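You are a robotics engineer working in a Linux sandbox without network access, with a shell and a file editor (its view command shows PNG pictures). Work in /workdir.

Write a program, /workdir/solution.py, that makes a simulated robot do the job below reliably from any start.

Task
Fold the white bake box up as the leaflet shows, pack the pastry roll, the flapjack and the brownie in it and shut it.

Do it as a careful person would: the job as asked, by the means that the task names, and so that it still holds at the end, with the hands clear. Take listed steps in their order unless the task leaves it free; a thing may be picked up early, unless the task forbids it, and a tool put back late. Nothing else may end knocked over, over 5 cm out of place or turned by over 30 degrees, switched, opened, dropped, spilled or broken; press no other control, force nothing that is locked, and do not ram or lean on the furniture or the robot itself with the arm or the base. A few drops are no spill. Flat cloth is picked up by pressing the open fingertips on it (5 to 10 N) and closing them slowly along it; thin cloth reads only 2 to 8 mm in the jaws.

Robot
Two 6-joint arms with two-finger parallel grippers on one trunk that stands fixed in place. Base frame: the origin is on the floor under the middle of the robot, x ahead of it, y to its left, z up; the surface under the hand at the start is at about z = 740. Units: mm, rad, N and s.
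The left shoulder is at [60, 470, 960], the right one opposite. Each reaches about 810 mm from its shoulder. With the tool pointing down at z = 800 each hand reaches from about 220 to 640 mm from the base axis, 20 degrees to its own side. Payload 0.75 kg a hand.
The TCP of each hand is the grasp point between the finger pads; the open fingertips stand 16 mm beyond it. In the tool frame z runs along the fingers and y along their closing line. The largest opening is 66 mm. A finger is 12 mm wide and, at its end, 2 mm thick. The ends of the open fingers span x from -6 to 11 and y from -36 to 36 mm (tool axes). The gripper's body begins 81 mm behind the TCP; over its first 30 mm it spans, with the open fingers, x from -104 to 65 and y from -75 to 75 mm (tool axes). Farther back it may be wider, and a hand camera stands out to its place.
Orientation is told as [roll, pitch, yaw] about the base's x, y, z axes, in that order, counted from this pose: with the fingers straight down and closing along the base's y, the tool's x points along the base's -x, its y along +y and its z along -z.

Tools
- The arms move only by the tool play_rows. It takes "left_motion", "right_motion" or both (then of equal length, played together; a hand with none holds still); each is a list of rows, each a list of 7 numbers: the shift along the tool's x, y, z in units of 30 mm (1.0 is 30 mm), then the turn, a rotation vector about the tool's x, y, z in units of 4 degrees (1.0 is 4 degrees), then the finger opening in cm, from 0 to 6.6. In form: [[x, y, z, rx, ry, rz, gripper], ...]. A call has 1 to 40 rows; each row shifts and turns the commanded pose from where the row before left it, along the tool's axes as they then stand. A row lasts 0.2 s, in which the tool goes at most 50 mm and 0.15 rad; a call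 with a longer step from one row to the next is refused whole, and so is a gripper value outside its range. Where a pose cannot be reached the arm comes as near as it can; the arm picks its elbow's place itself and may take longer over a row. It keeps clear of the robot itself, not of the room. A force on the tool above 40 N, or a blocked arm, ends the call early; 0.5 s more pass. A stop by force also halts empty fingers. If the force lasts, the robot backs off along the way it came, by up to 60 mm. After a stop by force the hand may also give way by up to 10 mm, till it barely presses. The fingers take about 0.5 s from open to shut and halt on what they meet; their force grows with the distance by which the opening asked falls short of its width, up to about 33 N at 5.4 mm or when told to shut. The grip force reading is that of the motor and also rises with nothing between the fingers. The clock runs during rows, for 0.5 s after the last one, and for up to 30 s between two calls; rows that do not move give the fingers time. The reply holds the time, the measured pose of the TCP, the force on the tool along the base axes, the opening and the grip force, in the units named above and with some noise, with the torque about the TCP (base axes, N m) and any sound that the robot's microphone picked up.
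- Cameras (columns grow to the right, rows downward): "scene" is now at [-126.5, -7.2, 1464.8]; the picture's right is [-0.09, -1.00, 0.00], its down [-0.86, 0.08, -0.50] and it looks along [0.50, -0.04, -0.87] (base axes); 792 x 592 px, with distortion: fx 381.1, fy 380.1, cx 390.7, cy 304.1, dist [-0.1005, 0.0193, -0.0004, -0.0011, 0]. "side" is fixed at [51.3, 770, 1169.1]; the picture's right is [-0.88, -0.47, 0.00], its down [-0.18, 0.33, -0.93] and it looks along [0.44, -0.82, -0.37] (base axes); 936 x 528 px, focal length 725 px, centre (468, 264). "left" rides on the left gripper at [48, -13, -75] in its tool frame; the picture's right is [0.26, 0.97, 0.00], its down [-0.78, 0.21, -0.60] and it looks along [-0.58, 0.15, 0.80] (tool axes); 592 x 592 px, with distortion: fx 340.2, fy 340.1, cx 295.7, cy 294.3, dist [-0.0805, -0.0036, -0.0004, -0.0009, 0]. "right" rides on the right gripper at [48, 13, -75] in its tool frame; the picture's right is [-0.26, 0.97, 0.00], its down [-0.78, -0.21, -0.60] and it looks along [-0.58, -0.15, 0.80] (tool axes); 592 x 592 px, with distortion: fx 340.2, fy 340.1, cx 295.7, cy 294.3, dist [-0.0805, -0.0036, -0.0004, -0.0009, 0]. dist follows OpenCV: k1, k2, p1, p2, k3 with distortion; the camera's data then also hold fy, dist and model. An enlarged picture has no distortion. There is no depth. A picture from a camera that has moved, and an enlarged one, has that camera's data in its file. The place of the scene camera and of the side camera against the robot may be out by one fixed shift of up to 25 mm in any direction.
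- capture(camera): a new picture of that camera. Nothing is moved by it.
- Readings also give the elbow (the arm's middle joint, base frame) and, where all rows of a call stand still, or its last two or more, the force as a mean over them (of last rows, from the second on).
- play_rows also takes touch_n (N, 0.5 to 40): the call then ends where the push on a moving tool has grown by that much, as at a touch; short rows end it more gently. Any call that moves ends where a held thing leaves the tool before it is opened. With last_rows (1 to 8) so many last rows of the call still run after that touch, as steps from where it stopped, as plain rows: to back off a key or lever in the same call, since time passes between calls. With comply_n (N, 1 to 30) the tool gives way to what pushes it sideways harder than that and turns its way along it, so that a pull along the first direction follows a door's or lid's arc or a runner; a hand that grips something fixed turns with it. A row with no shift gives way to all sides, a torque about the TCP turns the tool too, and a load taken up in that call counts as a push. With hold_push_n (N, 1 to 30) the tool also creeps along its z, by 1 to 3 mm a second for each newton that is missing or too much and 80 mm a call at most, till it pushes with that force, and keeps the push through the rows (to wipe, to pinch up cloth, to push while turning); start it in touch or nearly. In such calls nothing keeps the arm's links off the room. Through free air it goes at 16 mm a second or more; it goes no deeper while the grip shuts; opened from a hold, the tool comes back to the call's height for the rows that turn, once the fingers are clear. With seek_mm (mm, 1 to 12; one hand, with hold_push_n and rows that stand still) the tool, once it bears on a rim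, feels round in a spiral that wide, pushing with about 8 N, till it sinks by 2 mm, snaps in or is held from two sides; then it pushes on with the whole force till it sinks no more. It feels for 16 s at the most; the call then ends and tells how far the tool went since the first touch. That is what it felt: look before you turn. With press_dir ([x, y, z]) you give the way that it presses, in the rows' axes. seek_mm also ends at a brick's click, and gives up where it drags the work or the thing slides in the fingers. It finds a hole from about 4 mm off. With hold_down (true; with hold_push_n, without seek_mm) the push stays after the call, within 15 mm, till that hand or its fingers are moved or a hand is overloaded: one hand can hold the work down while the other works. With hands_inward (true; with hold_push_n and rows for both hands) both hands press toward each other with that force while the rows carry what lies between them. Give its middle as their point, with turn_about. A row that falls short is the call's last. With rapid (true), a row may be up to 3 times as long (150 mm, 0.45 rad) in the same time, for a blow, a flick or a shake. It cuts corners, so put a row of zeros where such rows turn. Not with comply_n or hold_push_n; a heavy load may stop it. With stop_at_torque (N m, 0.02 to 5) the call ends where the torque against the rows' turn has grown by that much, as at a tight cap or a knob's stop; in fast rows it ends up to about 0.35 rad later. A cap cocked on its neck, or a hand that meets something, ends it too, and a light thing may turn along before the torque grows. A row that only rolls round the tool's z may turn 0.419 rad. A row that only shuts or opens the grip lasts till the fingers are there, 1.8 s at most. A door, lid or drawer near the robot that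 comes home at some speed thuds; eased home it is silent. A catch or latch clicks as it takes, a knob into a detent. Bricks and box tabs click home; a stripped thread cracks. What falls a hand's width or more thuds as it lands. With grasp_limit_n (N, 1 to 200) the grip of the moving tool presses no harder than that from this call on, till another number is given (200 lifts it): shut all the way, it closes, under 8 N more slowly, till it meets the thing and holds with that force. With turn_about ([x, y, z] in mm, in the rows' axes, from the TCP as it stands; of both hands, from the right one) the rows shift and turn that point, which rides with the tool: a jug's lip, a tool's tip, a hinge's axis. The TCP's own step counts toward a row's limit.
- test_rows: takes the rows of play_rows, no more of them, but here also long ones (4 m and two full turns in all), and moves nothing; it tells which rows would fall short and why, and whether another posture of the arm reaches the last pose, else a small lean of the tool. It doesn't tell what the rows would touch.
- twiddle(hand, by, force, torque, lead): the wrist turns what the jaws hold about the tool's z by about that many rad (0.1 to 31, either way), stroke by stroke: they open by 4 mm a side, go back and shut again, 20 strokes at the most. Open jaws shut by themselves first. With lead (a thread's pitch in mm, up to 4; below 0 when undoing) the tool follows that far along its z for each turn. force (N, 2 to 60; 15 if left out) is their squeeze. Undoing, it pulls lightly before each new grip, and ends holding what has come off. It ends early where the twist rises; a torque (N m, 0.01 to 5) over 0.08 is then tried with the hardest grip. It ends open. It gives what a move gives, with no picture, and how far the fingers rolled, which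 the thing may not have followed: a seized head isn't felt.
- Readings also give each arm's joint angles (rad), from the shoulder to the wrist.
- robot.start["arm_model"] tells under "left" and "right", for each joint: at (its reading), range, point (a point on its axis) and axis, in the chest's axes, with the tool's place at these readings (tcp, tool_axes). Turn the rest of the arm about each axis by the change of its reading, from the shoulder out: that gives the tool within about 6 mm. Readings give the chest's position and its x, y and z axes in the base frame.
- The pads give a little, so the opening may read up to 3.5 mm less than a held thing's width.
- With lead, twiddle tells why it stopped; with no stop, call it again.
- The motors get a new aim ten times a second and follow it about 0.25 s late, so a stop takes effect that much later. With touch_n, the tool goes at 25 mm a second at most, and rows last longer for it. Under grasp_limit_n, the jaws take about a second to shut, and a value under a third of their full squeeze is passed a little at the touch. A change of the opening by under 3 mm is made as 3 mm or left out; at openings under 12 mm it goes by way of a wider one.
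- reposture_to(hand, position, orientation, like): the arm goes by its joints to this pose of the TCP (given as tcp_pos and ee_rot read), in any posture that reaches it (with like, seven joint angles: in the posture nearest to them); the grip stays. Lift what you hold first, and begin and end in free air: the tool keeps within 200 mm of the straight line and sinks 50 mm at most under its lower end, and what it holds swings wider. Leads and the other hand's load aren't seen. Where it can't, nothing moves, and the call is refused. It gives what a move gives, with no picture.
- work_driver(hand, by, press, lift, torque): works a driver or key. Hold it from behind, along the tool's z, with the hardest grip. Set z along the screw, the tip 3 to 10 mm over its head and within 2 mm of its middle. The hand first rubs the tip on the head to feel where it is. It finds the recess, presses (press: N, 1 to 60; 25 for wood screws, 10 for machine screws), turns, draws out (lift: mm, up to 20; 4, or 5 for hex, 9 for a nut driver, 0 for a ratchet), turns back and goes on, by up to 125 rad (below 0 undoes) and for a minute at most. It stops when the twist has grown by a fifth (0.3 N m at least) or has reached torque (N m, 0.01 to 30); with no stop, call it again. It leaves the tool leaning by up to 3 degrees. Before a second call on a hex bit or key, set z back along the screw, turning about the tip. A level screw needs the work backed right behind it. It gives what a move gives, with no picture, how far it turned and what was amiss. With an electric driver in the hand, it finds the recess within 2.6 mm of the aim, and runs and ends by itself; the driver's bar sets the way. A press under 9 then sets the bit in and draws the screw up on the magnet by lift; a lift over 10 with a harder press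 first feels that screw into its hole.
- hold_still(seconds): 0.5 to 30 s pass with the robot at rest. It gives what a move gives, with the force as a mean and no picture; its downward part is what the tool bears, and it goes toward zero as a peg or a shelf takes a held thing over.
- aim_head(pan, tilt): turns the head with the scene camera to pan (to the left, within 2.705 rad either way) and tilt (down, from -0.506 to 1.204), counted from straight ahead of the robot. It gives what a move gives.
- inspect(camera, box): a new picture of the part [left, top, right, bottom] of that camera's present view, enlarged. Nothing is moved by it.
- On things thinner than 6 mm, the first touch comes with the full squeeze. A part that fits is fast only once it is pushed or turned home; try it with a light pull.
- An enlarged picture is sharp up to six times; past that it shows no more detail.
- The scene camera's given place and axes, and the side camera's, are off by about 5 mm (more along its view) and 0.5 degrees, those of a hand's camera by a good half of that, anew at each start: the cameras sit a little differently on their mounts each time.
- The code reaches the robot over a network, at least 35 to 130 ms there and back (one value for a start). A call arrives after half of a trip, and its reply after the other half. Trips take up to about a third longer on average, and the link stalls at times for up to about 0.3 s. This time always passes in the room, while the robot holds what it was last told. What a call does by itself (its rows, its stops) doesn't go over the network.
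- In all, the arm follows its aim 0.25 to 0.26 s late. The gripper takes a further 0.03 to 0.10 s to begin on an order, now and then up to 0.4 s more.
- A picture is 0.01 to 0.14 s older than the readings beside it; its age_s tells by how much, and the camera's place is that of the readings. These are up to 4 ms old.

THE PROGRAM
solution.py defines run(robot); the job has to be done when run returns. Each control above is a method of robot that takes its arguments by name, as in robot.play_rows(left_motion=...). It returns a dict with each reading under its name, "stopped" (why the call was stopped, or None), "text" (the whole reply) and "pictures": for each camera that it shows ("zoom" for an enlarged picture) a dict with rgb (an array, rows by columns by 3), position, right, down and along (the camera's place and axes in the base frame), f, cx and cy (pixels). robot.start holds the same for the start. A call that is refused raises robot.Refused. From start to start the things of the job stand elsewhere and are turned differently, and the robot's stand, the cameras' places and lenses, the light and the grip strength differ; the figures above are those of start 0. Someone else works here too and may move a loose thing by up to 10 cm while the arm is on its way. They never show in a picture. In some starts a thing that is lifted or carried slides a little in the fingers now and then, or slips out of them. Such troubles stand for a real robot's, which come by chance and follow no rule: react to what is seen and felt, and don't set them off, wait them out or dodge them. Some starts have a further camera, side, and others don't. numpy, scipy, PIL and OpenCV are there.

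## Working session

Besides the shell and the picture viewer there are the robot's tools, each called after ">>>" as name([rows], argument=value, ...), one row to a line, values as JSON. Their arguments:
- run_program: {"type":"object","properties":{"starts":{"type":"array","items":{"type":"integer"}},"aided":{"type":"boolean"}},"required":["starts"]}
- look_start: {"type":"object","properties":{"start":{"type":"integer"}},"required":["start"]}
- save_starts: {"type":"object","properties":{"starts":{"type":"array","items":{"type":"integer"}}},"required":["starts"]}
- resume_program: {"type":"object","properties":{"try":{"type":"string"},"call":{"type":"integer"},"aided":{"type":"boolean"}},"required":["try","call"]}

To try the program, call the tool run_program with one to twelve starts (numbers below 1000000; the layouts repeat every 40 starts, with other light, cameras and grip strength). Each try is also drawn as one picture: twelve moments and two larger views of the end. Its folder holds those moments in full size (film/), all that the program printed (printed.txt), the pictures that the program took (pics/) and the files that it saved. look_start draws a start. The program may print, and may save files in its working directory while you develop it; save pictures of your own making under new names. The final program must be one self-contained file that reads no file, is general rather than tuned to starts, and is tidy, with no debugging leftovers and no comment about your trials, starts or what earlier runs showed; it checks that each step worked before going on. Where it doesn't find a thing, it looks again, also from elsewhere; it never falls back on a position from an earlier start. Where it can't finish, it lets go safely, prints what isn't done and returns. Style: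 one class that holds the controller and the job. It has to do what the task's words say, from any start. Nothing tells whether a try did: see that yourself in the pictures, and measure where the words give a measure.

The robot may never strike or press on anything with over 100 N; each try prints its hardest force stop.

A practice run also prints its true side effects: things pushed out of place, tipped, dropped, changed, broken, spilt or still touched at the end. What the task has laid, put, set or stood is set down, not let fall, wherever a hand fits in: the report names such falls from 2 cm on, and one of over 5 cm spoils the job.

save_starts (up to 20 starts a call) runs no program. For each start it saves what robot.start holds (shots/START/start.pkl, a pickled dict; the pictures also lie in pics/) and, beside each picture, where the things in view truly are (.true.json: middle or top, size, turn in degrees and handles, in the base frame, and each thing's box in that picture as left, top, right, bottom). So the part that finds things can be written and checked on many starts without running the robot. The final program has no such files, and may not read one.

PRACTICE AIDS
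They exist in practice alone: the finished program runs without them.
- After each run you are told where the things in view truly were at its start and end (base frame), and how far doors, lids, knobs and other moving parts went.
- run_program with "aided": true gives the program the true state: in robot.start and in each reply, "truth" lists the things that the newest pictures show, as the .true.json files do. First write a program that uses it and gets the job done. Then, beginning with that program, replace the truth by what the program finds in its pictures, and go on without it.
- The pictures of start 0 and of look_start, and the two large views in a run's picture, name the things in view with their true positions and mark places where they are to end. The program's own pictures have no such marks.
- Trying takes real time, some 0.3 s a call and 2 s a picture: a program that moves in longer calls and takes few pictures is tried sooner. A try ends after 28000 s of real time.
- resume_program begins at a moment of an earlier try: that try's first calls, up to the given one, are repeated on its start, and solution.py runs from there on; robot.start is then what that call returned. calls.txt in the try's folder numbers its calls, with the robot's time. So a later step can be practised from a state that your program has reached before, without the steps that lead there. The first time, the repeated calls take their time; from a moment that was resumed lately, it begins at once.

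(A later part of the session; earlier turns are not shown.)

```bash
cd /workdir; cat src/p2.py
```

```text
class BakeBoxJob:
    """The controller of both arms and the job. A step that fails raises RuntimeError."""

    def __init__(self, robot):
        self.robot, self.last = robot, robot.start
        self.troubles = (RuntimeError, robot.Refused)
        self.offset = {h: np.zeros(6) for h in HANDS}
        self.cam_error = {camera: np.zeros(6) for camera in (*HANDS, 'scene')}
        self.tints, self.scene = {}, None
        self.slide = {h: np.zeros(6) for h in HANDS}
        self.bias = {h: np.zeros((2, 6)) for h in HANDS}
        self.load = {h: ZERO for h in HANDS}
        self.grip = {h: 66. for h in HANDS}
        self.sent = {h: self.read_joints(h) for h in HANDS}
        self.goal = dict(self.sent)
        self.box = np.array(FOR_WALLS, float)
        self.angle = dict.fromkeys(HINGES, 0.)
        self.doubt = dict.fromkeys(HINGES, 0.)
        self.bakes, self.fallen = {}, set()
        self.carrying, self.clicked = None, False

    # ------------------------------------------------------------ arms

    def call(self, name, **args):
        reply = getattr(self.robot, name)(**args)
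        self.last = {**self.last, **reply}
        self.clicked |= bool(re.search('heard.*click', reply.get('text', '')))
        return reply

    def wait(self, seconds):
        self.call('hold_still', seconds=seconds)

    def opening(self, hand):
        return self.last[hand + '_opening']

    def read_joints(self, hand):
        coarse = np.delete(np.array(self.last[hand + '_joint angles'], float), 2)
        tool = Rotation.from_euler('xyz', self.last[hand + '_ee_rot']).as_matrix() @ DOWN
        fine = ik(hand, np.array(self.last[hand + '_tcp_pos'], float), tool, coarse)
        return coarse if fine is None or np.abs(fine - coarse).max() > 0.006 else (fine + coarse) / 2

    def tip_pose(self, hand, q):
        """The true middle of the fingertips and the tool's axes at these joint readings."""
        p, tool = fk(hand, q + self.offset[hand])
        return p + tool @ TIP, tool

    def aim(self, hand):
        return self.tip_pose(hand, self.goal[hand])[0]

    def lag(self, hand):
        """How far the fingertips are from where they should be."""
        return self.tip_pose(hand, self.read_joints(hand))[0] - self.aim(hand)

    def solve(self, hand, tip, tool, near=None):
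        """The joint readings for a pose, with the tool leant off the wrist's singular line; None out of reach."""
        for _ in range(25):
            q = ik(hand, tip - tool @ TIP, tool, None if near is None else near + self.offset[hand])
            if q is None:
                return None
            q = q - self.offset[hand]
            if abs(q[4]) > 0.15:
                break
            tool = rotmat(np.copysign(0.01, q[4]) * chain(hand, q + self.offset[hand])[3][4]) @ tool
        return q if (q > Q_MIN + 0.01).all() and (q < Q_MAX - 0.01).all() else None

    def drive(self, hand, q, load):
        """The joint command under which the soft arm comes to q, against its friction and pushing with the load."""
        g, slide = gravity(hand, q), self.slide[hand]
        sag = np.array([0, 3.0, 4.0, 15, 0, 0]) * g
        friction = np.array([3.5, 17 + 0.7 * abs(g[1]), 10, 3.5, 4.5, 4.5])
        learnt = (self.bias[hand][0] * (1 - slide) + self.bias[hand][1] * (1 + slide)) / 2
        p, tool, points, axes = chain(hand, q)
        push = np.cross(axes, p + tool @ TIP - points) @ load / 1000 / STIFFNESS
        return np.clip(q + (slide * friction - sag) / 1000 + learnt + push, Q_MIN, Q_MAX)

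    def rows(self, hand, q, grip, load):
        """The rows that take the commanded pose on to these joint angles, opening and push."""
        self.slide[hand] = np.clip(self.slide[hand] + (q - self.goal[hand]) / 0.002, -1, 1)
        command = self.drive(hand, q, load)
        (p0, t0), (p1, t1) = fk(hand, self.sent[hand]), fk(hand, command)
        twist = rotvec(t0.T @ t1)
        count = int(max(np.linalg.norm(p1 - p0) / 48, np.linalg.norm(twist) / 0.145)) + 1
        self.goal[hand], self.sent[hand], self.grip[hand], self.load[hand] = q, command, grip, load
        return [[*map(float, (t0 @ rotmat(twist * k / count)).T @ (p1 - p0) / count / 30),
                 *map(float, np.degrees(twist) / count / 4), float(np.clip(grip / 10, 0, 6.6))] for k in range(count)]

    def play(self, hand, steps, **options):
        """Plays steps (joint angles, opening, push), going on where a call ends early for a harmless reason."""
        shortfalls = 0
        while steps:
            rows, owners = [], []
            for index, step in enumerate(steps):
                rows += self.rows(hand, *step)
                owners += [index] * (len(rows) - len(owners))
                if len(rows) > 34:
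                    break
            reply, done = self.call('play_rows', **{hand + '_motion': rows}, **options), owners[-1] + 1
            stopped, short = reply['stopped'], re.search(r'out of reach.*?row (\d+)', reply['text'])
            if stopped or short:
                self.resync(hand)
            if short:
                done, shortfalls = owners[min(int(short.group(1)), len(owners)) - 1] + 1, shortfalls + 1
                if shortfalls > 5:
                    raise RuntimeError(f'the {hand} arm cannot follow')
            if stopped:
                other = HANDS[hand == LEFT]
                kept = self.goal[other], self.grip[other], self.load[other]
                self.resync(other)
                if self.carrying or 'left the tool' not in stopped:
                    raise RuntimeError(stopped)
                self.call('play_rows', **{other + '_motion': self.rows(other, *kept)})
                row = re.search(r'row (\d+)', stopped)
                done = owners[min(int(row.group(1)), len(owners)) - 1] + 1 if row else done
                self.call('play_rows', **{hand + '_motion': self.rows(hand, *steps[done - 1])})
            steps = steps[done:]

    def resync(self, hand):
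        """Makes the commanded pose the measured one, so that it is known again."""
        q = self.read_joints(hand)
        p, tool = fk(hand, q)
        try:
            self.call('reposture_to', hand=hand, position=p.tolist(),
                      orientation=Rotation.from_matrix(tool @ DOWN).as_euler('xyz').tolist())
        except self.robot.Refused:
            pass
        self.sent[hand], self.goal[hand] = q, np.clip(self.read_joints(hand), Q_MIN + 0.02, Q_MAX - 0.02)
        self.slide[hand], self.load[hand] = np.zeros(6), ZERO

    def move(self, hand, *points, speed=100, spin=0.45, **options):
        """Goes straight through points (tip, tool, opening, push); what is None or left out stays as it is."""
        q, steps = self.goal[hand], []
        old = (*self.tip_pose(hand, q), self.grip[hand], self.load[hand])
        for point in points:
            new = [last if x is None else x for x, last in zip((*point, None, None, None, None), old)]
            twist = rotvec(new[1] @ old[1].T)
            count = int(np.ceil(max(np.linalg.norm(new[0] - old[0]) / speed, np.linalg.norm(twist) / spin,
                                    np.linalg.norm(new[3] - old[3]) / 15, 0.1) / 0.2))
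            for u in np.arange(1, count + 1) / count:
                tip, _, grip, load = (a + u * (b - a) for a, b in zip(old, new))
                q = self.solve(hand, tip, rotmat(u * twist) @ old[1], q)
                if q is None:
                    raise RuntimeError(f'the {hand} hand cannot reach {np.round(new[0])}')
                steps.append((q, grip, load))
            old = new
        self.play(hand, steps, **options)

    def swing(self, hand, tip, tool, grip=None):
        """Goes by the joints through free air, with no part of the hand sinking under the lower end of the way."""
        start, end = self.goal[hand], self.solve(hand, tip, tool)
        if end is None:
            raise RuntimeError(f'the {hand} hand cannot reach {np.round(tip)}')

        def lowest(q):
            p, axes = self.tip_pose(hand, q)
            return p[2] + (HAND_CORNERS @ axes[2]).min()

        change, floor, steps = np.abs(end - start), min(lowest(start), lowest(end)), []
        count = int(max(change @ [700, 650, 500, 200, 220, 0] / 26, change.sum() / 0.1, 1)) + 1
        for q in np.linspace(start, end, count + 1)[1:]:
            q = q - EY[[0, 1, 0, 0, 0, 0]] * max(floor - lowest(q), 0) / 400
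            steps.append((q, self.grip[hand] if grip is None else grip, ZERO))
        self.play(hand, steps)

    def settle(self, hand):
        """In free air: takes out what friction and sag have left between the aim and the readings."""
        for _ in range(3):
            error, slide = self.goal[hand] - self.read_joints(hand), self.slide[hand]
            wrong = np.flatnonzero(np.abs(error) * [550, 500, 350, 200, 220, 60] > 1.2)
            if not len(wrong):
                return
            for j in wrong:
                if abs(slide[j]) > 0.9:
                    way = int(slide[j] > 0)
                    self.bias[hand][way, j] = np.clip(self.bias[hand][way, j] + 0.5 * error[j], -0.012, 0.012)
                slide[j] = np.sign(error[j])
            self.move(hand, (), ())

    def push(self, hand, force):
        self.move(hand, (None, None, None, -force * EZ))

    def squeeze(self, hand, opening, force=200):
        self.move(hand, (None, None, opening), (), grasp_limit_n=force)

    def rise(self, hand, height):
        """Stops pushing and takes the fingertips up to this height over the table, drawing in where it must."""
        tip, tool = self.tip_pose(hand, self.goal[hand])
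        if tip[2] < TABLE + height - 1 or self.load[hand].any():
            tip[2] = max(tip[2], TABLE + height)
            while np.linalg.norm(tip - 216 * tool[:, 2] - SHOULDER[hand]) > 602:
                tip = tip + 3 * unit(SHOULDER[hand] - tip)
            self.move(hand, (None, None, None, ZERO), (tip,), speed=120)

    def travel(self, hand, pose, height):
        """Goes, no lower than this height, to stand over a pose (tip, tool, opening)."""
        self.rise(hand, height)
        self.swing(hand, np.r_[pose[0][:2], max(TABLE + height, pose[0][2] + 15)], *pose[1:3])

    def descend(self, hand, pose):
        """Goes level to stand over a pose, then straight down to it."""
        self.move(hand, (np.r_[pose[0][:2], self.aim(hand)[2]], *pose[1:]), pose, speed=70)

    def land(self, hand, pose, force, **options):
        """Comes down on a surface from above and presses on it."""
        tip, tool, grip = pose
        self.descend(hand, (tip + 8 * EZ, tool, grip))
        self.settle(hand)
        self.move(hand, (tip,), (None, None, None, -force * EZ), speed=20, **options)

    def park(self, hand):
        if np.linalg.norm(self.aim(hand) - REST[hand]) > 40:
            self.rise(hand, min(self.box_height() + 25, 230 if hand == RIGHT else 110))
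            self.swing(hand, REST[hand], DOWN, 66)
            self.resync(hand)

    def withdraw(self):
        """Lets go of whatever is held, a bake only once it is low, and takes both hands out of the way."""
        carrying, self.carrying = self.carrying, None
        if carrying:
            self.fallen.add(carrying)
            self.bakes[carrying] = np.r_[self.aim(LEFT)[:2], self.bakes[carrying][2]]
        for hand in HANDS:
            self.resync(hand)
            if hand == LEFT and carrying and self.opening(hand) > 15:
                low = np.r_[self.aim(hand)[:2], min(self.aim(hand)[2], TABLE + 14)]
                try:
                    self.move(hand, (low,), speed=25, touch_n=8)
                except self.troubles:
                    pass
            self.squeeze(hand, min(66, self.opening(hand) + (10 if hand == LEFT and self.bakes else 28)))
        try:
            self.park(RIGHT)
        except self.troubles:
            pass
        self.park(LEFT)
        self.park(RIGHT)

    def best_flip(self, poses):
        """Which way round (0 or 180) the right hand goes through poses(flip) with the least roll of its wrist."""
        def roll(flip):
            q, most = None, 0
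            for tip, tool, *_ in poses(flip):
                q = self.solve(RIGHT, tip, tool, q)
                if q is None:
                    break
                most = max(most, abs(q[5]))
            return most + 10 * (q is None)
        return min((0, 180), key=roll)

    def reach(self, pose, rolls):
        """The last of these rolls up to which the right hand follows pose(roll) smoothly."""
        q, best = self.goal[RIGHT], rolls[0]
        for roll in rolls:
            new = self.solve(RIGHT, *pose(roll)[:2], q)
            if new is None or new[1] > 1.05 or (roll > rolls[0] and np.abs(new - q).max() > 0.25):
                break
            best, q = roll, new
        return best

    # ------------------------------------------------------------ the box's frame

    def state(self, angles=()):
        return np.r_[self.box, list({**self.angle, **dict(angles)}.values())]

    def world(self, point):
        return placed(point, self.box)

    def local(self, point):
        return (point - self.world(ZERO)) @ rz(self.box[2])

    def spot(self, panel, point, angles=()):
        """Where a point of the flat blank (z from the card's middle, inward) lies in the box's frame."""
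        spins, shifts = frames(self.state(angles))
        return self.local(spins[INDEX[panel]] @ point + shifts[INDEX[panel]])

    def box_height(self):
        return np.vstack(panel_corners(self.state()))[:, 2].max() - TABLE

    def pose(self, point, spin, lean=0, way=0, opening=None):
        return self.world(point), rz(self.box[2]) @ tilted(spin, lean, way), opening

    def leaning(self, hand, point, lean, opening=0):
        """A pose at a point of the box with the wrist leant towards the shoulder, for reach."""
        tip = self.world(point)
        way = bearing(SHOULDER[hand] - tip)
        return tip, tilted(way + 180, lean, way), opening

    def stand(self, foot, way, roll, width, flip, opening=None):
        """A pose with one fingertip at the foot and the other that far off towards 'way', raised by the roll."""
        across = rz(way) @ [cos(roll), 0, sin(roll)]
        return self.pose(foot + across * width / 2, way - 90 + flip, roll, way + 180,
                         width if opening is None else opening)

    def expect(self, name, angle, doubt):
        self.angle[name], self.doubt[name] = angle, doubt

    # ------------------------------------------------------------ seeing

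    def view(self, camera, around=None, size=None):
        """A picture and its camera's true pose; of the scene camera also enlarged, around a point."""
        if around is None:
            pic = dict(self.call('capture', camera=camera)['pictures'][camera])
            self.scene = pic if camera == 'scene' else self.scene
        else:
            eye, axes = self.cam_pose(self.scene)
            middle, shape = project(self.scene, around, eye, axes), np.array(self.scene['rgb'].shape[1::-1])
            half = size * self.scene['f'] / np.linalg.norm(around - eye) * shape / shape[0]
            corner = np.clip(middle - half, 0, shape - 2 * half)
            box = np.r_[corner, corner + 2 * half].astype(int).tolist()
            pic = dict(self.call('inspect', camera=camera, box=box)['pictures']['zoom'])
        pic['camera'] = camera
        if camera in HANDS:
            (eye, axes), (at, turned) = told_pose(pic), mount(camera)
            tool, read = rotmat(rotvec(axes @ turned.T)), self.read_joints(camera)
            q = ik(camera, eye - tool @ at, tool, read)
            pic['q'] = q if q is not None and np.abs(q - read).max() < 0.02 else read
            pic['opening'] = self.opening(camera)
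        return prepare(pic), self.cam_pose(pic)

    def cam_pose(self, pic):
        camera = pic['camera']
        error = self.cam_error[camera]
        if camera == 'scene':
            eye, axes = told_pose(pic)
            return eye + error[:3], rotmat(error[3:]) @ axes
        (p, tool), (at, turned) = fk(camera, pic['q'] + self.offset[camera]), mount(camera, error)
        return p + tool @ at, tool @ turned

    def box_view(self):
        corners = np.vstack(panel_corners(self.state()))
        middle = (corners.min(0) + corners.max(0)) / 2
        return self.view('scene', middle, np.linalg.norm(corners - middle, axis=1).max() + 35)

    def fit(self, views, state, slack):
        """The state that suits the views, the views with their cameras eased to it, and the share of edges seen."""
        state, views = fit_box(views, state, np.r_[slack, slack, slack / 2.3, list(self.doubt.values())])
        marks = edge_marks(views[0], state)
        return state, views, (marks > 0.5).sum() / max(len(marks), 70)

    def locate(self, view, yaws):
        """Searches the whole table for the box."""
        fits = [self.fit([view], np.r_[place, self.state()[3:]], 8)
                for place in search_box(view, self.state(), yaws)[:3]]
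        return max(fits, key=lambda fit: fit[2], default=(self.state(), [view], 0))

    def look(self, *hinges, hand=None):
        """Measures the box, searching widely for the angles of these hinges. False if it isn't made out."""
        views = [self.box_view()]
        state, _, share = self.fit(views, self.state(), 10)
        if share < 0.7:
            other, _, other_share = self.locate(views[0], self.box[2] + np.arange(-40, 41, 4))
            state, share = (other, other_share) if other_share > share else (state, share)
        if share < 0.5:
            return False
        if hand:
            views.append(self.view(hand))
        state, views, _ = self.fit(views, state, 3)
        for name in hinges:
            k, group = 2 + INDEX[name], {name}
            for other in HINGES:
                group |= {other} if PANELS[other][0] in group else set()

            def merit(angle):
                tried = np.r_[state[:k], angle, state[k + 1:]]
                seen = sum((edge_marks(view, tried, group) - 0.4).sum() for view in views)
                return seen - 0.5 * ((angle - self.angle[name]) / max(self.doubt[name], 8)) ** 2

            state[k] = max(np.arange(0, 111, 2.), key=merit)
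        self.doubt.update(dict.fromkeys(hinges, 3.))
        state = self.fit(views, state, 2)[0] if hinges else state
        self.box, self.angle = np.r_[state[:2], wrap(state[2])], dict(zip(HINGES, state[3:]))
        return True

    def survey(self, *hinges):
        """Measures the box with both hands out of the way, searching the whole scene if need be."""
        for hand in HANDS:
            self.park(hand)
        for _ in range(3):
            if self.look(*hinges):
                return
            self.box = self.locate(self.view('scene'), np.arange(0, 360, 5))[0][:3]
        raise RuntimeError('the box is not to be made out')

    def choose(self, guesses):
        """Takes on the guess at some hinges' angles that best suits a picture of the box."""
        for hand in HANDS:
            self.park(hand)
        view = self.box_view()
        self.doubt.update(dict.fromkeys(guesses[0], 3.))
        fits = [self.fit([view], self.state(guess), 8) for guess in guesses]
        state = max(fits, key=lambda fit: (edge_marks(fit[1][0], fit[0]) - 0.5).sum())[0]
        self.angle.update({name: state[2 + INDEX[name]] for name in guesses[0]})

    def hover(self, pose, *hinges, height=80):
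        """Brings the right hand over pose() and measures the box from there."""
        for _ in range(3):
            before = pose()[0]
            self.travel(RIGHT, pose(), height)
            if not self.look(*hinges, hand=RIGHT):
                self.park(RIGHT)
                if not self.look(*hinges):
                    raise RuntimeError('the box is not to be made out')
            if np.linalg.norm(pose()[0] - before) < 30:
                return
        raise RuntimeError('the box keeps moving')

    def colour_view(self, camera, *zoom):
        """A view with each pixel's tint against the card's, and with where no black arm or finger hides it."""
        pic, cam = self.view(camera, *zoom)
        card, wood = self.tints[camera]
        rgb = cv2.GaussianBlur(pic['smooth'], (0, 0), 1)
        pic['tints'] = ((tints(rgb) - card) * WOOD.sum() / (wood - card).sum()).astype(np.float32)
        black = (rgb[..., 0] < 0.28 * np.percentile(rgb[..., 0], 95)) & (pic['tints'][..., 0] < 0.2)
        pic['unhidden'] = 1 - (black & (pic['clear'] < 0.5)).astype(np.float32)
        return pic, cam

    def table_views(self):
        """Views of the table, each taken only when it is asked for: the scene camera's, then the left hand's."""
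        self.park(LEFT)
        for zoom in ((np.array([450, 90, TABLE]), 400), (np.array([430, -100, TABLE]), 450), ()):
            yield self.colour_view('scene', *zoom)
        for x, y, spin in ((400, 40, -100), (340, 200, -15)):
            self.swing(LEFT, np.array([x, y, TABLE + 190]), tilted(spin), 66)
            self.settle(LEFT)
            view = self.colour_view(LEFT)
            self.park(LEFT)
            yield view

    def find_bakes(self, wanted):
        """Looks for the bakes till the wanted one is seen: first near where they last were, then anywhere."""
        for last in (self.bakes, {}):
            for view in self.table_views():
                found = search_bakes(view, self.fallen, last)
                self.bakes.update(found)
                if wanted in found:
                    return
        raise RuntimeError(f'the {wanted} is not to be seen')

    def sight_bake(self, name, heights):
        """Mark and place of a bake in the left hand's view, and at which of these heights over the sheet it lies."""
        pic, (eye, axes) = self.colour_view(LEFT)
        known, fits = self.bakes[name], []
        ray = self.cam_pose(self.scene)[0] - placed(17 * EZ, known)
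        for height in heights:
            start = known + ray * (1, 1, 0) * height / ray[2]
            seen, mark, _ = fit_bake((pic, (eye - height * EZ, axes)), name, start, 3, self.fallen)
            fits.append((mark - 0.15 * (height > 0), start + np.clip(seen - start, -9, 9) * (0.5, 0.5, 0), height))
        return max(fits, key=lambda fit: fit[0])

    def find_blank(self):
        for hand in HANDS:
            self.resync(hand)
            self.park(hand)
        for pan, tilt in ((-0.1, 0.9), (-0.4, 0.9), (0.25, 0.9), (-0.1, 0.7)):
            self.call('aim_head', pan=pan, tilt=tilt)
            self.box = self.locate(self.view('scene'), np.arange(0, 360, 5))[0][:3]
            view = self.box_view()
            self.box = self.fit([view], self.state(), 8)[0][:3]
            match = match_outline(*view, self.state())
            if match:
                self.box[2] = wrap(self.box[2])
                return self.adjust([match], {})
        raise RuntimeError('the flat box is not to be seen')

    def calibrate(self, *hands):
        """Finds the arms' joint offsets and the cameras' true mounts from views of the flat blank."""
        for _ in range(3):
            start, matches, fingers = self.box.copy(), [match_outline(*self.box_view(), self.state())], {}
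            for hand in hands:
                middle, pics = self.world((0, -60, 0)), []
                for x, y, z, *turn in VIEWS[hand]:
                    tip, tool = middle + (x, y, z), tilted(*turn)
                    if self.solve(hand, tip, tool) is not None:
                        self.swing(hand, tip, tool, 66)
                        self.settle(hand)
                        view = self.view(hand)
                        pics.append(view[0])
                        matches.append(match_outline(*view, self.state()))
                fingers[hand] = match_fingers(hand, pics) if pics else None
                self.park(hand)
            self.survey()
            matches = [m for m in matches if m]
            cameras = [m['pic']['camera'] for m in matches]
            unmoved = self.misplaced(start) < 6
            if unmoved and 'scene' in cameras and all(cameras.count(hand) >= 3 for hand in hands):
                self.adjust(matches, fingers)
                for camera in set(cameras):
                    self.tints[camera] = np.median([m['tints'] for m in matches if m['pic']['camera'] == camera], 0)
                return
        raise RuntimeError('the cameras do not make out the flat box')

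    def adjust(self, matches, fingers):
        """Takes on the joint offsets, camera mounts and place of the blank that explain all matches together."""
        spread = np.r_[[0.015, 0.015, 0.015, 0.05, 0.03, 0.05] * 2, ([3.] * 3 + [0.004] * 3) * 2,
                       [15.] * 3, [0.01] * 3, 100, 100, 60]
        prior = np.r_[np.zeros(30), self.box]
        start = np.concatenate([*self.offset.values(), *self.cam_error.values(), self.box])

        def misfit(match, places, cam):
            return ((project(match['pic'], places, *cam) - match['found']) * match['normal']).sum(1)

        def residuals(y):
            *parts, self.box = np.split(y * spread + prior, range(6, 31, 6))
            self.offset, self.cam_error = dict(zip(HANDS, parts)), dict(zip(self.cam_error, parts[2:]))
            return np.concatenate([misfit(m, self.world(m['points']), self.cam_pose(m['pic'])) / 2 for m in matches]
                                  + [misfit(m, m['points'], mount(hand, self.cam_error[hand]))
                                     for hand, m in fingers.items()] + [y])

        residuals(least_squares(residuals, (start - prior) / spread, loss='soft_l1', f_scale=1.5, max_nfev=30).x)
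```

```bash
cd /workdir; sed -n 1,420p src/p3.py
```

```text
    # ------------------------------------------------------------ moving the box

    def insist(self, done, act, tries=4, measure=None):
        """Acts until done() holds; after a try that went wrong the hands draw back and the box is measured anew."""
        for _ in range(tries):
            if done():
                return
            try:
                act()
            except self.troubles as trouble:
                print(f'trying again, as {trouble}')
                self.withdraw()
                doubtful = [name for name in HINGES if self.doubt[name] > 5]
                measure() if measure and doubtful else self.survey(*doubtful)
        if not done():
            raise RuntimeError(f'{tries} tries did not do it')

    def misplaced(self, target):
        return np.hypot(*(self.box - target)[:2]) + 2.5 * abs(wrap(self.box[2] - target[2]))

    def draw_near(self):
        """Presses the fingertips on the flat blank and draws it, without turning it, to where it is easy to reach."""
        def target():
            return np.array([408 + max(0, -0.8 * wrap(self.box[2], 180)), FOR_WALLS[1], self.box[2]])

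        def act():
            flip = self.best_flip(lambda f: [self.pose((0, -30, CARD), 90 + f)])
            self.hover(lambda: self.pose((0, -30, CARD), 90 + flip, opening=66), height=60)
            self.land(RIGHT, self.pose((0, -30, CARD), 90 + flip, opening=66), 5)
            self.box = target()
            self.move(RIGHT, self.pose((0, -30, CARD), 90 + flip), speed=60)
            self.survey()

        self.insist(lambda: self.misplaced(target()) < 30, act)

    def place(self, target, tolerance=12):
        self.insist(lambda: self.misplaced(target) < tolerance, lambda: self.carry_box(target), 7)

    def carry_box(self, target):
        """Pinches a side wall that stands, the nearer if both do, and slides the box by it towards the target."""
        wall, sx = ('right side', -1) if self.angle['right side'] > 60 else ('left side', 1)
        turn = wrap(target[2] - self.box[2])
        end = np.array([*(target[:2] if abs(turn) < 80 else self.box[:2]), self.box[2] + np.clip(turn, -80, 80)])

        def pose(flip, box=None):
            box = self.box if box is None else box
            return placed(self.spot(wall, (sx * 121, 0, 0)), box), rz(box[2]) @ tilted(90 + flip), 22

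        flip = self.best_flip(lambda f: [pose(f, box) for box in np.linspace(self.box, end, 4)])
        self.hover(lambda: pose(flip), height=max(85, self.box_height() + 25))
        self.descend(RIGHT, pose(flip))
        self.squeeze(RIGHT, 0, 15)
        if self.opening(RIGHT) < 0.9 or self.lag(RIGHT)[2] > 8:
            raise RuntimeError('the wall is not between the fingers')
        self.move(RIGHT, *[pose(flip, box)[:2] for box in np.linspace(self.box, end, 4)[1:]], speed=80, spin=0.3)
        self.box = end
        self.squeeze(RIGHT, 22)
        self.survey()

    # ------------------------------------------------------------ creasing

    def hinge(self, name):
        """A point of a hinge that lies flat, the way to its panel's free edge, and the distance to that edge."""
        _, at, way, shape = PANELS[name]
        length = 54.8 if name == 'top' else max((np.array(shape) - at) @ way)
        return np.array([*at, CARD]), np.array([*way, 0.]), length

    def crease(self, name, least, rest, station=None):
        """Folds a panel up, with the box at a station, till it stays at the least angle (late on, nearly at it)."""
        def over(flip):
            at, way, length = self.hinge(name)
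            return self.stand(at - way * 8, bearing(way), 0, 66, flip)

        def act():
            if station is None:
                self.draw_near()
            else:
                self.place(station, 32 if count['rounds'] else 12)
            count['rounds'] += 1
            at, way, _ = self.hinge(name)
            flip = self.best_flip(lambda f: [self.stand(at - way * 15, bearing(way), roll, 50, f)
                                             for roll in (0, 20, 40)])
            if np.linalg.norm(self.aim(RIGHT) - over(flip)[0]) > 120:
                self.hover(lambda: over(flip), name, height=max(80, self.box_height() + 25))
            if self.angle[name] < (36 if count['rounds'] < 4 else 47):
                self.pry(name, flip, count['misses'])
            elif self.angle[name] < 66:
                self.bend(name, flip, rest / KEPT_SHARE)
            else:
                self.stroke(name, flip, rest / KEPT_SHARE + 4 * count['strokes'])
                count['strokes'] += 1
            self.hover(lambda: over(flip), name)
            count['misses'] += self.angle[name] < 6

        count = dict(rounds=0, misses=0, strokes=0)
        self.insist(lambda: self.angle[name] >= least - max(count['strokes'] - 3, 0), act, 14)

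    def pry(self, name, flip, misses):
        """One fingertip stands on the card by the hinge; the other pinches the free edge and rolls it up."""
        at, way, length = self.hinge(name)
        angle = self.angle[name]
        width = min(66, length * cos(angle) + 19)
        gap = min(7.5, (width - length * cos(angle)) / 2)
        foot, inward = at + way * (length * cos(angle) + gap - width), -rz(self.box[2]) @ way
        level = (0.7, 1.5, -0.1, 2.3, -0.9)[misses % 5] - np.degrees(CARD / width)

        def pose(roll, width, opening=None):
            return self.stand(foot, bearing(way), roll, width, flip, opening)

        def load(roll):
            return 3 * inward - (10.5 + 2 * sin(roll)) * EZ

        def holds():
            return angle > 16 or self.last['right_finger_force'] > 2

        self.land(RIGHT, pose(level, width), 8)
        limit = min(self.reach(lambda r: pose(r, 40), range(0, 54, 2)) - 2, 40 if name == 'top' else 20 + 6 * angle)
        self.move(RIGHT, pose(level, width - gap, width - gap - 7), (), (None, None, None, 3 * inward - 9 * EZ),
                  grasp_limit_n=8)
        if holds():
            now, roll = self.opening(RIGHT), 7
            self.expect(name, angle + 8, 15)
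            self.move(RIGHT, (*pose(3, now, now - 7), load(0)), pose(roll, now, now - 7),
                      spin=0.1 if angle < 6 else 0.2)
            while holds() and roll < limit and self.opening(RIGHT) > gap + length * cos(80 - roll):
                now, roll = self.opening(RIGHT), min(roll + 15, limit)
                self.move(RIGHT, (*pose(roll, now - 2, now - 9), load(roll)), spin=0.22)
            if holds():
                self.wait(4)
            now = self.opening(RIGHT)
            self.expect(name, max(angle + 15 * (angle > 16), 0.55 * (angle + 1.2 * roll) - 2), 12)
            self.move(RIGHT, (*pose(roll / 2, now, now - 4), -7 * EZ))
            self.move(RIGHT, (*pose(roll / 2, width), -2 * EZ), speed=15)
        self.squeeze(RIGHT, width)
        self.move(RIGHT, (*pose(0, width), ZERO))

    def bend(self, name, flip, peak):
        """Grips a raised panel by its faces, close to the hinge, and bends it on."""
        at, way, length = self.hinge(name)

        def pose(roll, opening=None):
            return self.stand(at + 13 * (cos(roll) * EZ - sin(roll) * way), bearing(way), roll, 0, flip, opening)

        roll, width = np.clip(self.angle[name] - 60, -17, 0), min(60, length * cos(self.angle[name]) + 16)
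        outer = at + way * (length * cos(self.angle[name]) + 9) + 2 * EZ
        self.descend(RIGHT, self.stand(outer - (way * cos(roll) + EZ * sin(roll)) * width, bearing(way), roll, width,
                                       flip))
        self.doubt[name] = 30
        self.move(RIGHT, pose(roll, 0), (), (), speed=25, grasp_limit_n=24)
        self.wait(1)
        self.move(RIGHT, pose(0))
        if not 0.9 < self.opening(RIGHT) < 18:
            raise RuntimeError('the panel is not between the fingers')
        most = self.reach(pose, range(0, int(min(peak - 89, 55)), 2))
        self.move(RIGHT, pose(min(most, 11)), pose(min(most, 22)), spin=0.35)
        if self.opening(RIGHT) > 6:
            most = min(most, 22)
            self.expect(name, 45, 15)
        else:
            self.move(RIGHT, *[pose(roll) for roll in np.linspace(min(most, 22), most, 4)[1:]], spin=0.35)
            self.expect(name, KEPT_SHARE * (90 + most), 10)
        self.wait(8)
        self.move(RIGHT, pose(most / 2), pose(0))
        self.squeeze(RIGHT, 20 + length * cos(self.angle[name]))

    def stroke(self, name, flip, peak):
        """One fingertip stands on the card inside the hinge; the other sweeps the raised panel over towards it."""
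        at, way, length = self.hinge(name)

        def edge(angle):
            return -length * cos(angle) - 1.5 * sin(angle), length * sin(angle) - 1.5 * cos(angle) - 1.5

        def touching(angle, most):
            """Roll and opening at which the moving finger holds the panel at this angle."""
            x, z = edge(angle)
            far, slope = np.hypot(inside - x, z), bearing((inside - x, z))
            roll = most if angle > 120 else min(most, slope - np.degrees(np.arcsin(min(14 / far, 1))))
            if angle < roll + 85:
                return roll, far * (cos(slope - roll) - 0.095 * sin(slope - roll))
            return roll, (inside * sin(angle) + 1.5 + 1.5 * cos(angle)) / sin(angle - roll)

        def pose(roll, width, opening=None):
            return self.stand(at - way * inside, bearing(way), roll, min(width, 66), flip, opening)

        start = self.angle[name]
        x, z = edge(start)
        inside = min(length - 4, np.sqrt(63.5 ** 2 - z * z) + x)
        roll, width = touching(start, min(38, start - 52))
        self.land(RIGHT, pose(roll, width + 6), 8)
        most, inward = self.reach(lambda r: pose(r, 25), range(int(roll), 40, 2)) - 1, -rz(self.box[2]) @ way
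        slant = np.tan(np.radians(most + 5))
        peak = min(peak, max(a for a in range(90, 170) if edge(a)[0] < inside + edge(a)[1] * slant))
        self.expect(name, KEPT_SHARE * peak, 15)
        for angle in (*np.arange(start + 12, peak - 8, 20), peak):
            roll, width = touching(angle, min(most, angle - 52))
            self.move(RIGHT, (*pose(roll, width, width - 1), 2 * inward - 9 * EZ), spin=0.25, speed=20,
                      grasp_limit_n=200)
            if self.lag(RIGHT)[2] > 9:
                raise RuntimeError('the finger is caught on the edge')
        self.wait(8)
        roll, width = touching(max(start, KEPT_SHARE * peak), most)
        tip, tool, grip = pose(roll, width + 7)
        self.move(RIGHT, (None, None, None, ZERO), (tip + 5 * EZ, tool, grip), speed=25)

    # ------------------------------------------------------------ the walls

    def fold_other_side(self):
        name = min(SIDES, key=self.angle.get)
        self.crease(name, 77, 88, FOR_WALLS + (25 * EX if name == 'right side' else ZERO))

    def pin(self, point, lean=33):
        """The left hand holds the card down with its shut fingertips."""
        pose = self.leaning(LEFT, point, lean)
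        self.travel(LEFT, pose, 78)
        self.land(LEFT, pose, 9, grasp_limit_n=10)

    def fold_ear(self, name, sx, sy):
        """Grips an ear from above, leaning clear of the left hand that holds the blank, and swings it far in."""
        wall = PANELS[name][0]

        def pose(angle, flip, upright=None, opening=None):
            point = self.spot(name, (sx * 125.5, sy * 106.7, 0), {name: angle, wall: upright or self.angle[wall]})
            to_hinge = sy * (sx * angle - 90)
            return self.pose(point, to_hinge + flip, 20 * (sy > 0), to_hinge, opening)

        if not self.load[LEFT].any():
            self.place(FOR_WALLS)
            self.pin((-sx * 72, 160, CARD))
        start, peak = self.angle[name], 148 - 5 * sy
        flip = self.best_flip(lambda f: [pose(a, f) for a in np.linspace(start, peak, 6)])
        self.hover(lambda: pose(start, flip, opening=24))
        self.descend(RIGHT, pose(start, flip))
        self.doubt[name] = 40
        self.squeeze(RIGHT, 0, 5)
        if self.opening(RIGHT) < 0.9 or self.lag(RIGHT)[2] > 8:
            raise RuntimeError('the ear is not between the fingers')
        self.move(RIGHT, *[pose(a, flip, 92) for a in np.linspace(start, peak, 11)[1:]])
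        self.wait(8)
        self.move(RIGHT, *[pose(a, flip, 90) for a in np.linspace(peak, 0.6 * peak, 5)[1:]])
        self.squeeze(RIGHT, 16)
        self.expect(name, KEPT_SHARE * peak, 8)
        self.rise(RIGHT, 80)
        self.look(name, hand=RIGHT)

    def fold_ears(self, side, sx):
        for name, sy in ((f'{side} front ear', 1), (f'{side} back ear', -1)):
            self.insist(lambda: self.angle[name] > 60, lambda: self.fold_ear(name, sx, sy))
        self.park(LEFT)

    def lift_front(self, kink):
        """The right hand holds the base while the left slides a finger under the inner wall and lifts the front.

        For the finger to get under it, the inner wall is first kinked up at the upper crease, by at least this angle.
        """
        def anchor(flip):
            return self.stand((0, -15, CARD), 90, 30, 0, flip)

        def pose(y, z, width=46):
            tool = rz(self.box[2]) @ ry(-10) @ rx(-np.interp(y, (70, 110), (48, 38))) @ DOWN
            return self.world((-15, y, z)) - tool[:, 1] * width / 2, tool, width

        if self.angle['front'] < 10:
            self.crease('top', kink, 20, FOR_WALLS)
        self.place(FOR_WALLS, 20)
        flip = self.best_flip(lambda f: [anchor(f)])
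        self.hover(lambda: anchor(flip), height=max(80, self.box_height() + 20))
        self.land(RIGHT, anchor(flip), 11)
        _, y, z = self.spot('inner', (0, 180, -1.5))
        low = max(3.5, z - 24)
        under = y - 0.78 * (z - low)
        reach, turn = np.hypot(under - 74, low), bearing((under - 74, low))
        path = [(74 + min(r, reach) * cos(a), min(r, reach) * sin(a))
                for r, a in ((95, 11), (87, 23), (77, 42), (73, 60), (72, 78), (72, 96)) if a > turn + 4]
        self.travel(LEFT, pose(y + 9, low, 60), 90)
        self.move(LEFT, pose(y + 9, low + 8, 60), grasp_limit_n=200)
        self.settle(LEFT)
        self.expect('front', 52, 15)
        self.expect('top', self.angle['top'] + 8, 8)
        self.move(LEFT, pose(y + 7, low, 60), pose(under, low, 60), *[pose(*point) for point in path], speed=35)
        self.wait(8)
        self.move(LEFT, pose(95, 68), pose(118, 52), pose(149, 92), speed=60)
        self.rise(LEFT, 140)
        self.survey('front')

    def raise_front(self):
        kinks = itertools.count(8.5, 3)
        self.insist(lambda: self.angle['front'] > 38, lambda: self.lift_front(next(kinks)))

    def fold_over(self):
        """The right hand holds the back down while the left folds the inner wall over the ears, into the box.

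        One fingertip keeps the front wall nearly upright from outside while the other does the folding; that one sets
        the upper crease first, by pressing close to it. Then both hold the wall shut, with its tabs over their slots.
        """
        def anchor(flip):
            return self.pose((0, -100, CARD), 90 + flip, 25, -90, 56)

        def pose(inside, roll, width):
            tool = rz(self.box[2]) @ ry(0.5 * roll - 25) @ rx(-roll) @ DOWN
            return self.world(inside) + tool[:, 1] * width / 2, tool, width

        def folding(force, top, inner, along, roll, gap=0):
            inside = self.spot('inner', (-38, 131.9 + along, -2.7), {'front': 90, 'top': top, 'inner': inner})
            return (*pose(inside, roll, (75.5 + gap - inside[1]) / cos(roll)), -force * EZ)

        def press_over(top, gap):
            """False where the finger is held up, as when the inner wall comes down on the ears' edges."""
            self.move(LEFT, folding(0, top, 0, 37, 42, gap + 3), speed=40)
            self.move(LEFT, folding(5, 82, 0, 25, 30, gap + 2), speed=35)
            for pause, *step in ((6, 10, 104, 0, 16, 22, gap), (0, 9, 100, 12, 25, 12), (0, 6, 98, 35, 33, 0)):
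                self.move(LEFT, folding(*step), speed=37)
                if self.lag(LEFT)[2] > 4:
                    return False
                if pause:
                    self.wait(pause)
            return True

        self.place(FOR_LOCKING, 10)
        flip = self.best_flip(lambda f: [anchor(f)])
        self.hover(lambda: anchor(flip), height=125)
        self.land(RIGHT, anchor(flip), 10)
        self.look()
        drop = 10 * (self.angle['top'] > 38)
        first = pose((-38, self.spot('inner', (0, 165, 0))[1] + 16, 74 - drop), 42, 56)
        self.travel(LEFT, first, 115)
        self.move(LEFT, first, grasp_limit_n=200)
        self.settle(LEFT)
        self.doubt.update(dict.fromkeys(('front', 'top', 'inner'), 25))
        self.move(LEFT, pose((-38, 75, 78 - drop), 42, 58), speed=40)
        if not any(press_over(top, gap) for top, gap in ((62 + 1.6 * drop, 1), (70, 3), (64, 4))):
            raise RuntimeError('the finger is caught on top of the wall')
        self.move(LEFT, folding(3, 97, 55, 38, 0), speed=40)
        tip, tool, _ = pose((-38, 65.5, 12), 0, 10)
        for force in (2, 7, 11, 11, 11):
            self.move(LEFT, (tip, tool, 0, -force * EZ), (), (), speed=30)
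            if self.opening(LEFT) < 12:
                return self.ease_pinch()
            self.squeeze(LEFT, 26)
        raise RuntimeError('the inner wall does not swing home')

    def ease_pinch(self):
        """Slackens the left hand's grip till the inner wall can slide down in it."""
        self.push(LEFT, 2)
        self.squeeze(LEFT, 0, 9)
        if self.last['left_finger_force'] > 15:
            self.squeeze(LEFT, 14)
            self.squeeze(LEFT, 0, 9)

    def bear_down(self, pose, forces, enough):
        """Presses ever harder on the front wall's narrow top with the right hand. False if the fingers slip off it."""
        def on_top():
            return self.aim(RIGHT)[2] + self.lag(RIGHT)[2] > pose[0][2] - 8

        self.land(RIGHT, pose, 6)
        try:
            for force in forces:
                if on_top() and not enough():
                    self.push(RIGHT, force)
        except RuntimeError as trouble:
            print(f'pressing no harder, as {trouble}')
        stayed = on_top()
        self.rise(RIGHT, 72)
        return stayed

    def lock_front(self):
        """Folds the front wall over and, while the left hand holds it shut, presses its top till the tabs click."""
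        def ridge(flip, y=72, z=54):
            return self.pose((66, y, z), 55 + flip, 28, -35, 0)

        if self.angle['front'] > 80 and self.seat_front() and self.clicked:
            return
        self.fold_over()
        self.rise(RIGHT, 80)
        flip = min((0, 180), key=lambda f: np.linalg.norm(ridge(f)[1] - self.tip_pose(RIGHT, self.goal[RIGHT])[1]))
        self.move(RIGHT, ridge(flip, -50, 80), ridge(flip, 72, 75), grasp_limit_n=200)
        for y in (72, 67, 77):
            if not self.clicked:
                self.bear_down(ridge(flip, y), (11, 14, 17, 20, 23), lambda: self.clicked)
        self.move(RIGHT, ridge(flip, -50, 80))
        self.move(LEFT, (None, None, 16, ZERO), (None, None, 45), ())
        self.rise(LEFT, 120)
        self.doubt.update(dict.fromkeys(SIDES, 4))
        if not self.clicked:
            self.measure_front()

    def measure_front(self):
        if self.clicked:
            for name in HINGES:
                if name in ('front', 'top', 'inner') or self.angle[name] > 50:
                    self.expect(name, 90, 1.5)
        else:
            self.survey()
            self.choose([dict(front=90, top=80, inner=100)] + [
                dict(front=front, top=top, inner=inner) for front in (50, 60, 70)
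                for top, inner in ((20, 0), (40, 5), (55, 15), (58, 50), (46, 65), (25, 70))])
        self.survey()

    def seat_front(self):
        """Presses the middle of the locked wall's top, so that the tabs go right home. False if it is missed."""
        def ridge(flip, y=69.5):
            return self.pose((0, y, 54), 90 + flip, opening=0)

        def firm():
            return abs(self.last['right_contact_force'][2]) > 31

        flip = self.best_flip(lambda f: [ridge(f)])
        self.hover(lambda: ridge(flip))
        return any(self.bear_down(ridge(flip, y), (11, 14, 16.5, 19, 21.5), firm) for y in (69.5, 75, 64))

    def fold_front(self):
        self.insist(lambda: self.clicked, self.lock_front, 6, self.measure_front)
        self.measure_front()
        seated = []
        self.insist(lambda: any(seated), lambda: seated.append(self.seat_front()))

    def raise_back(self):
        """The left hand holds the base while the right takes the far wing and swings back wall and lid up."""
        def pose(back, flip, opening=None):
            point = self.spot('left wing', (108.8, -195, 0), {'back': back})
            return self.pose(point, 90 + flip, back - 40, 90, opening)
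```

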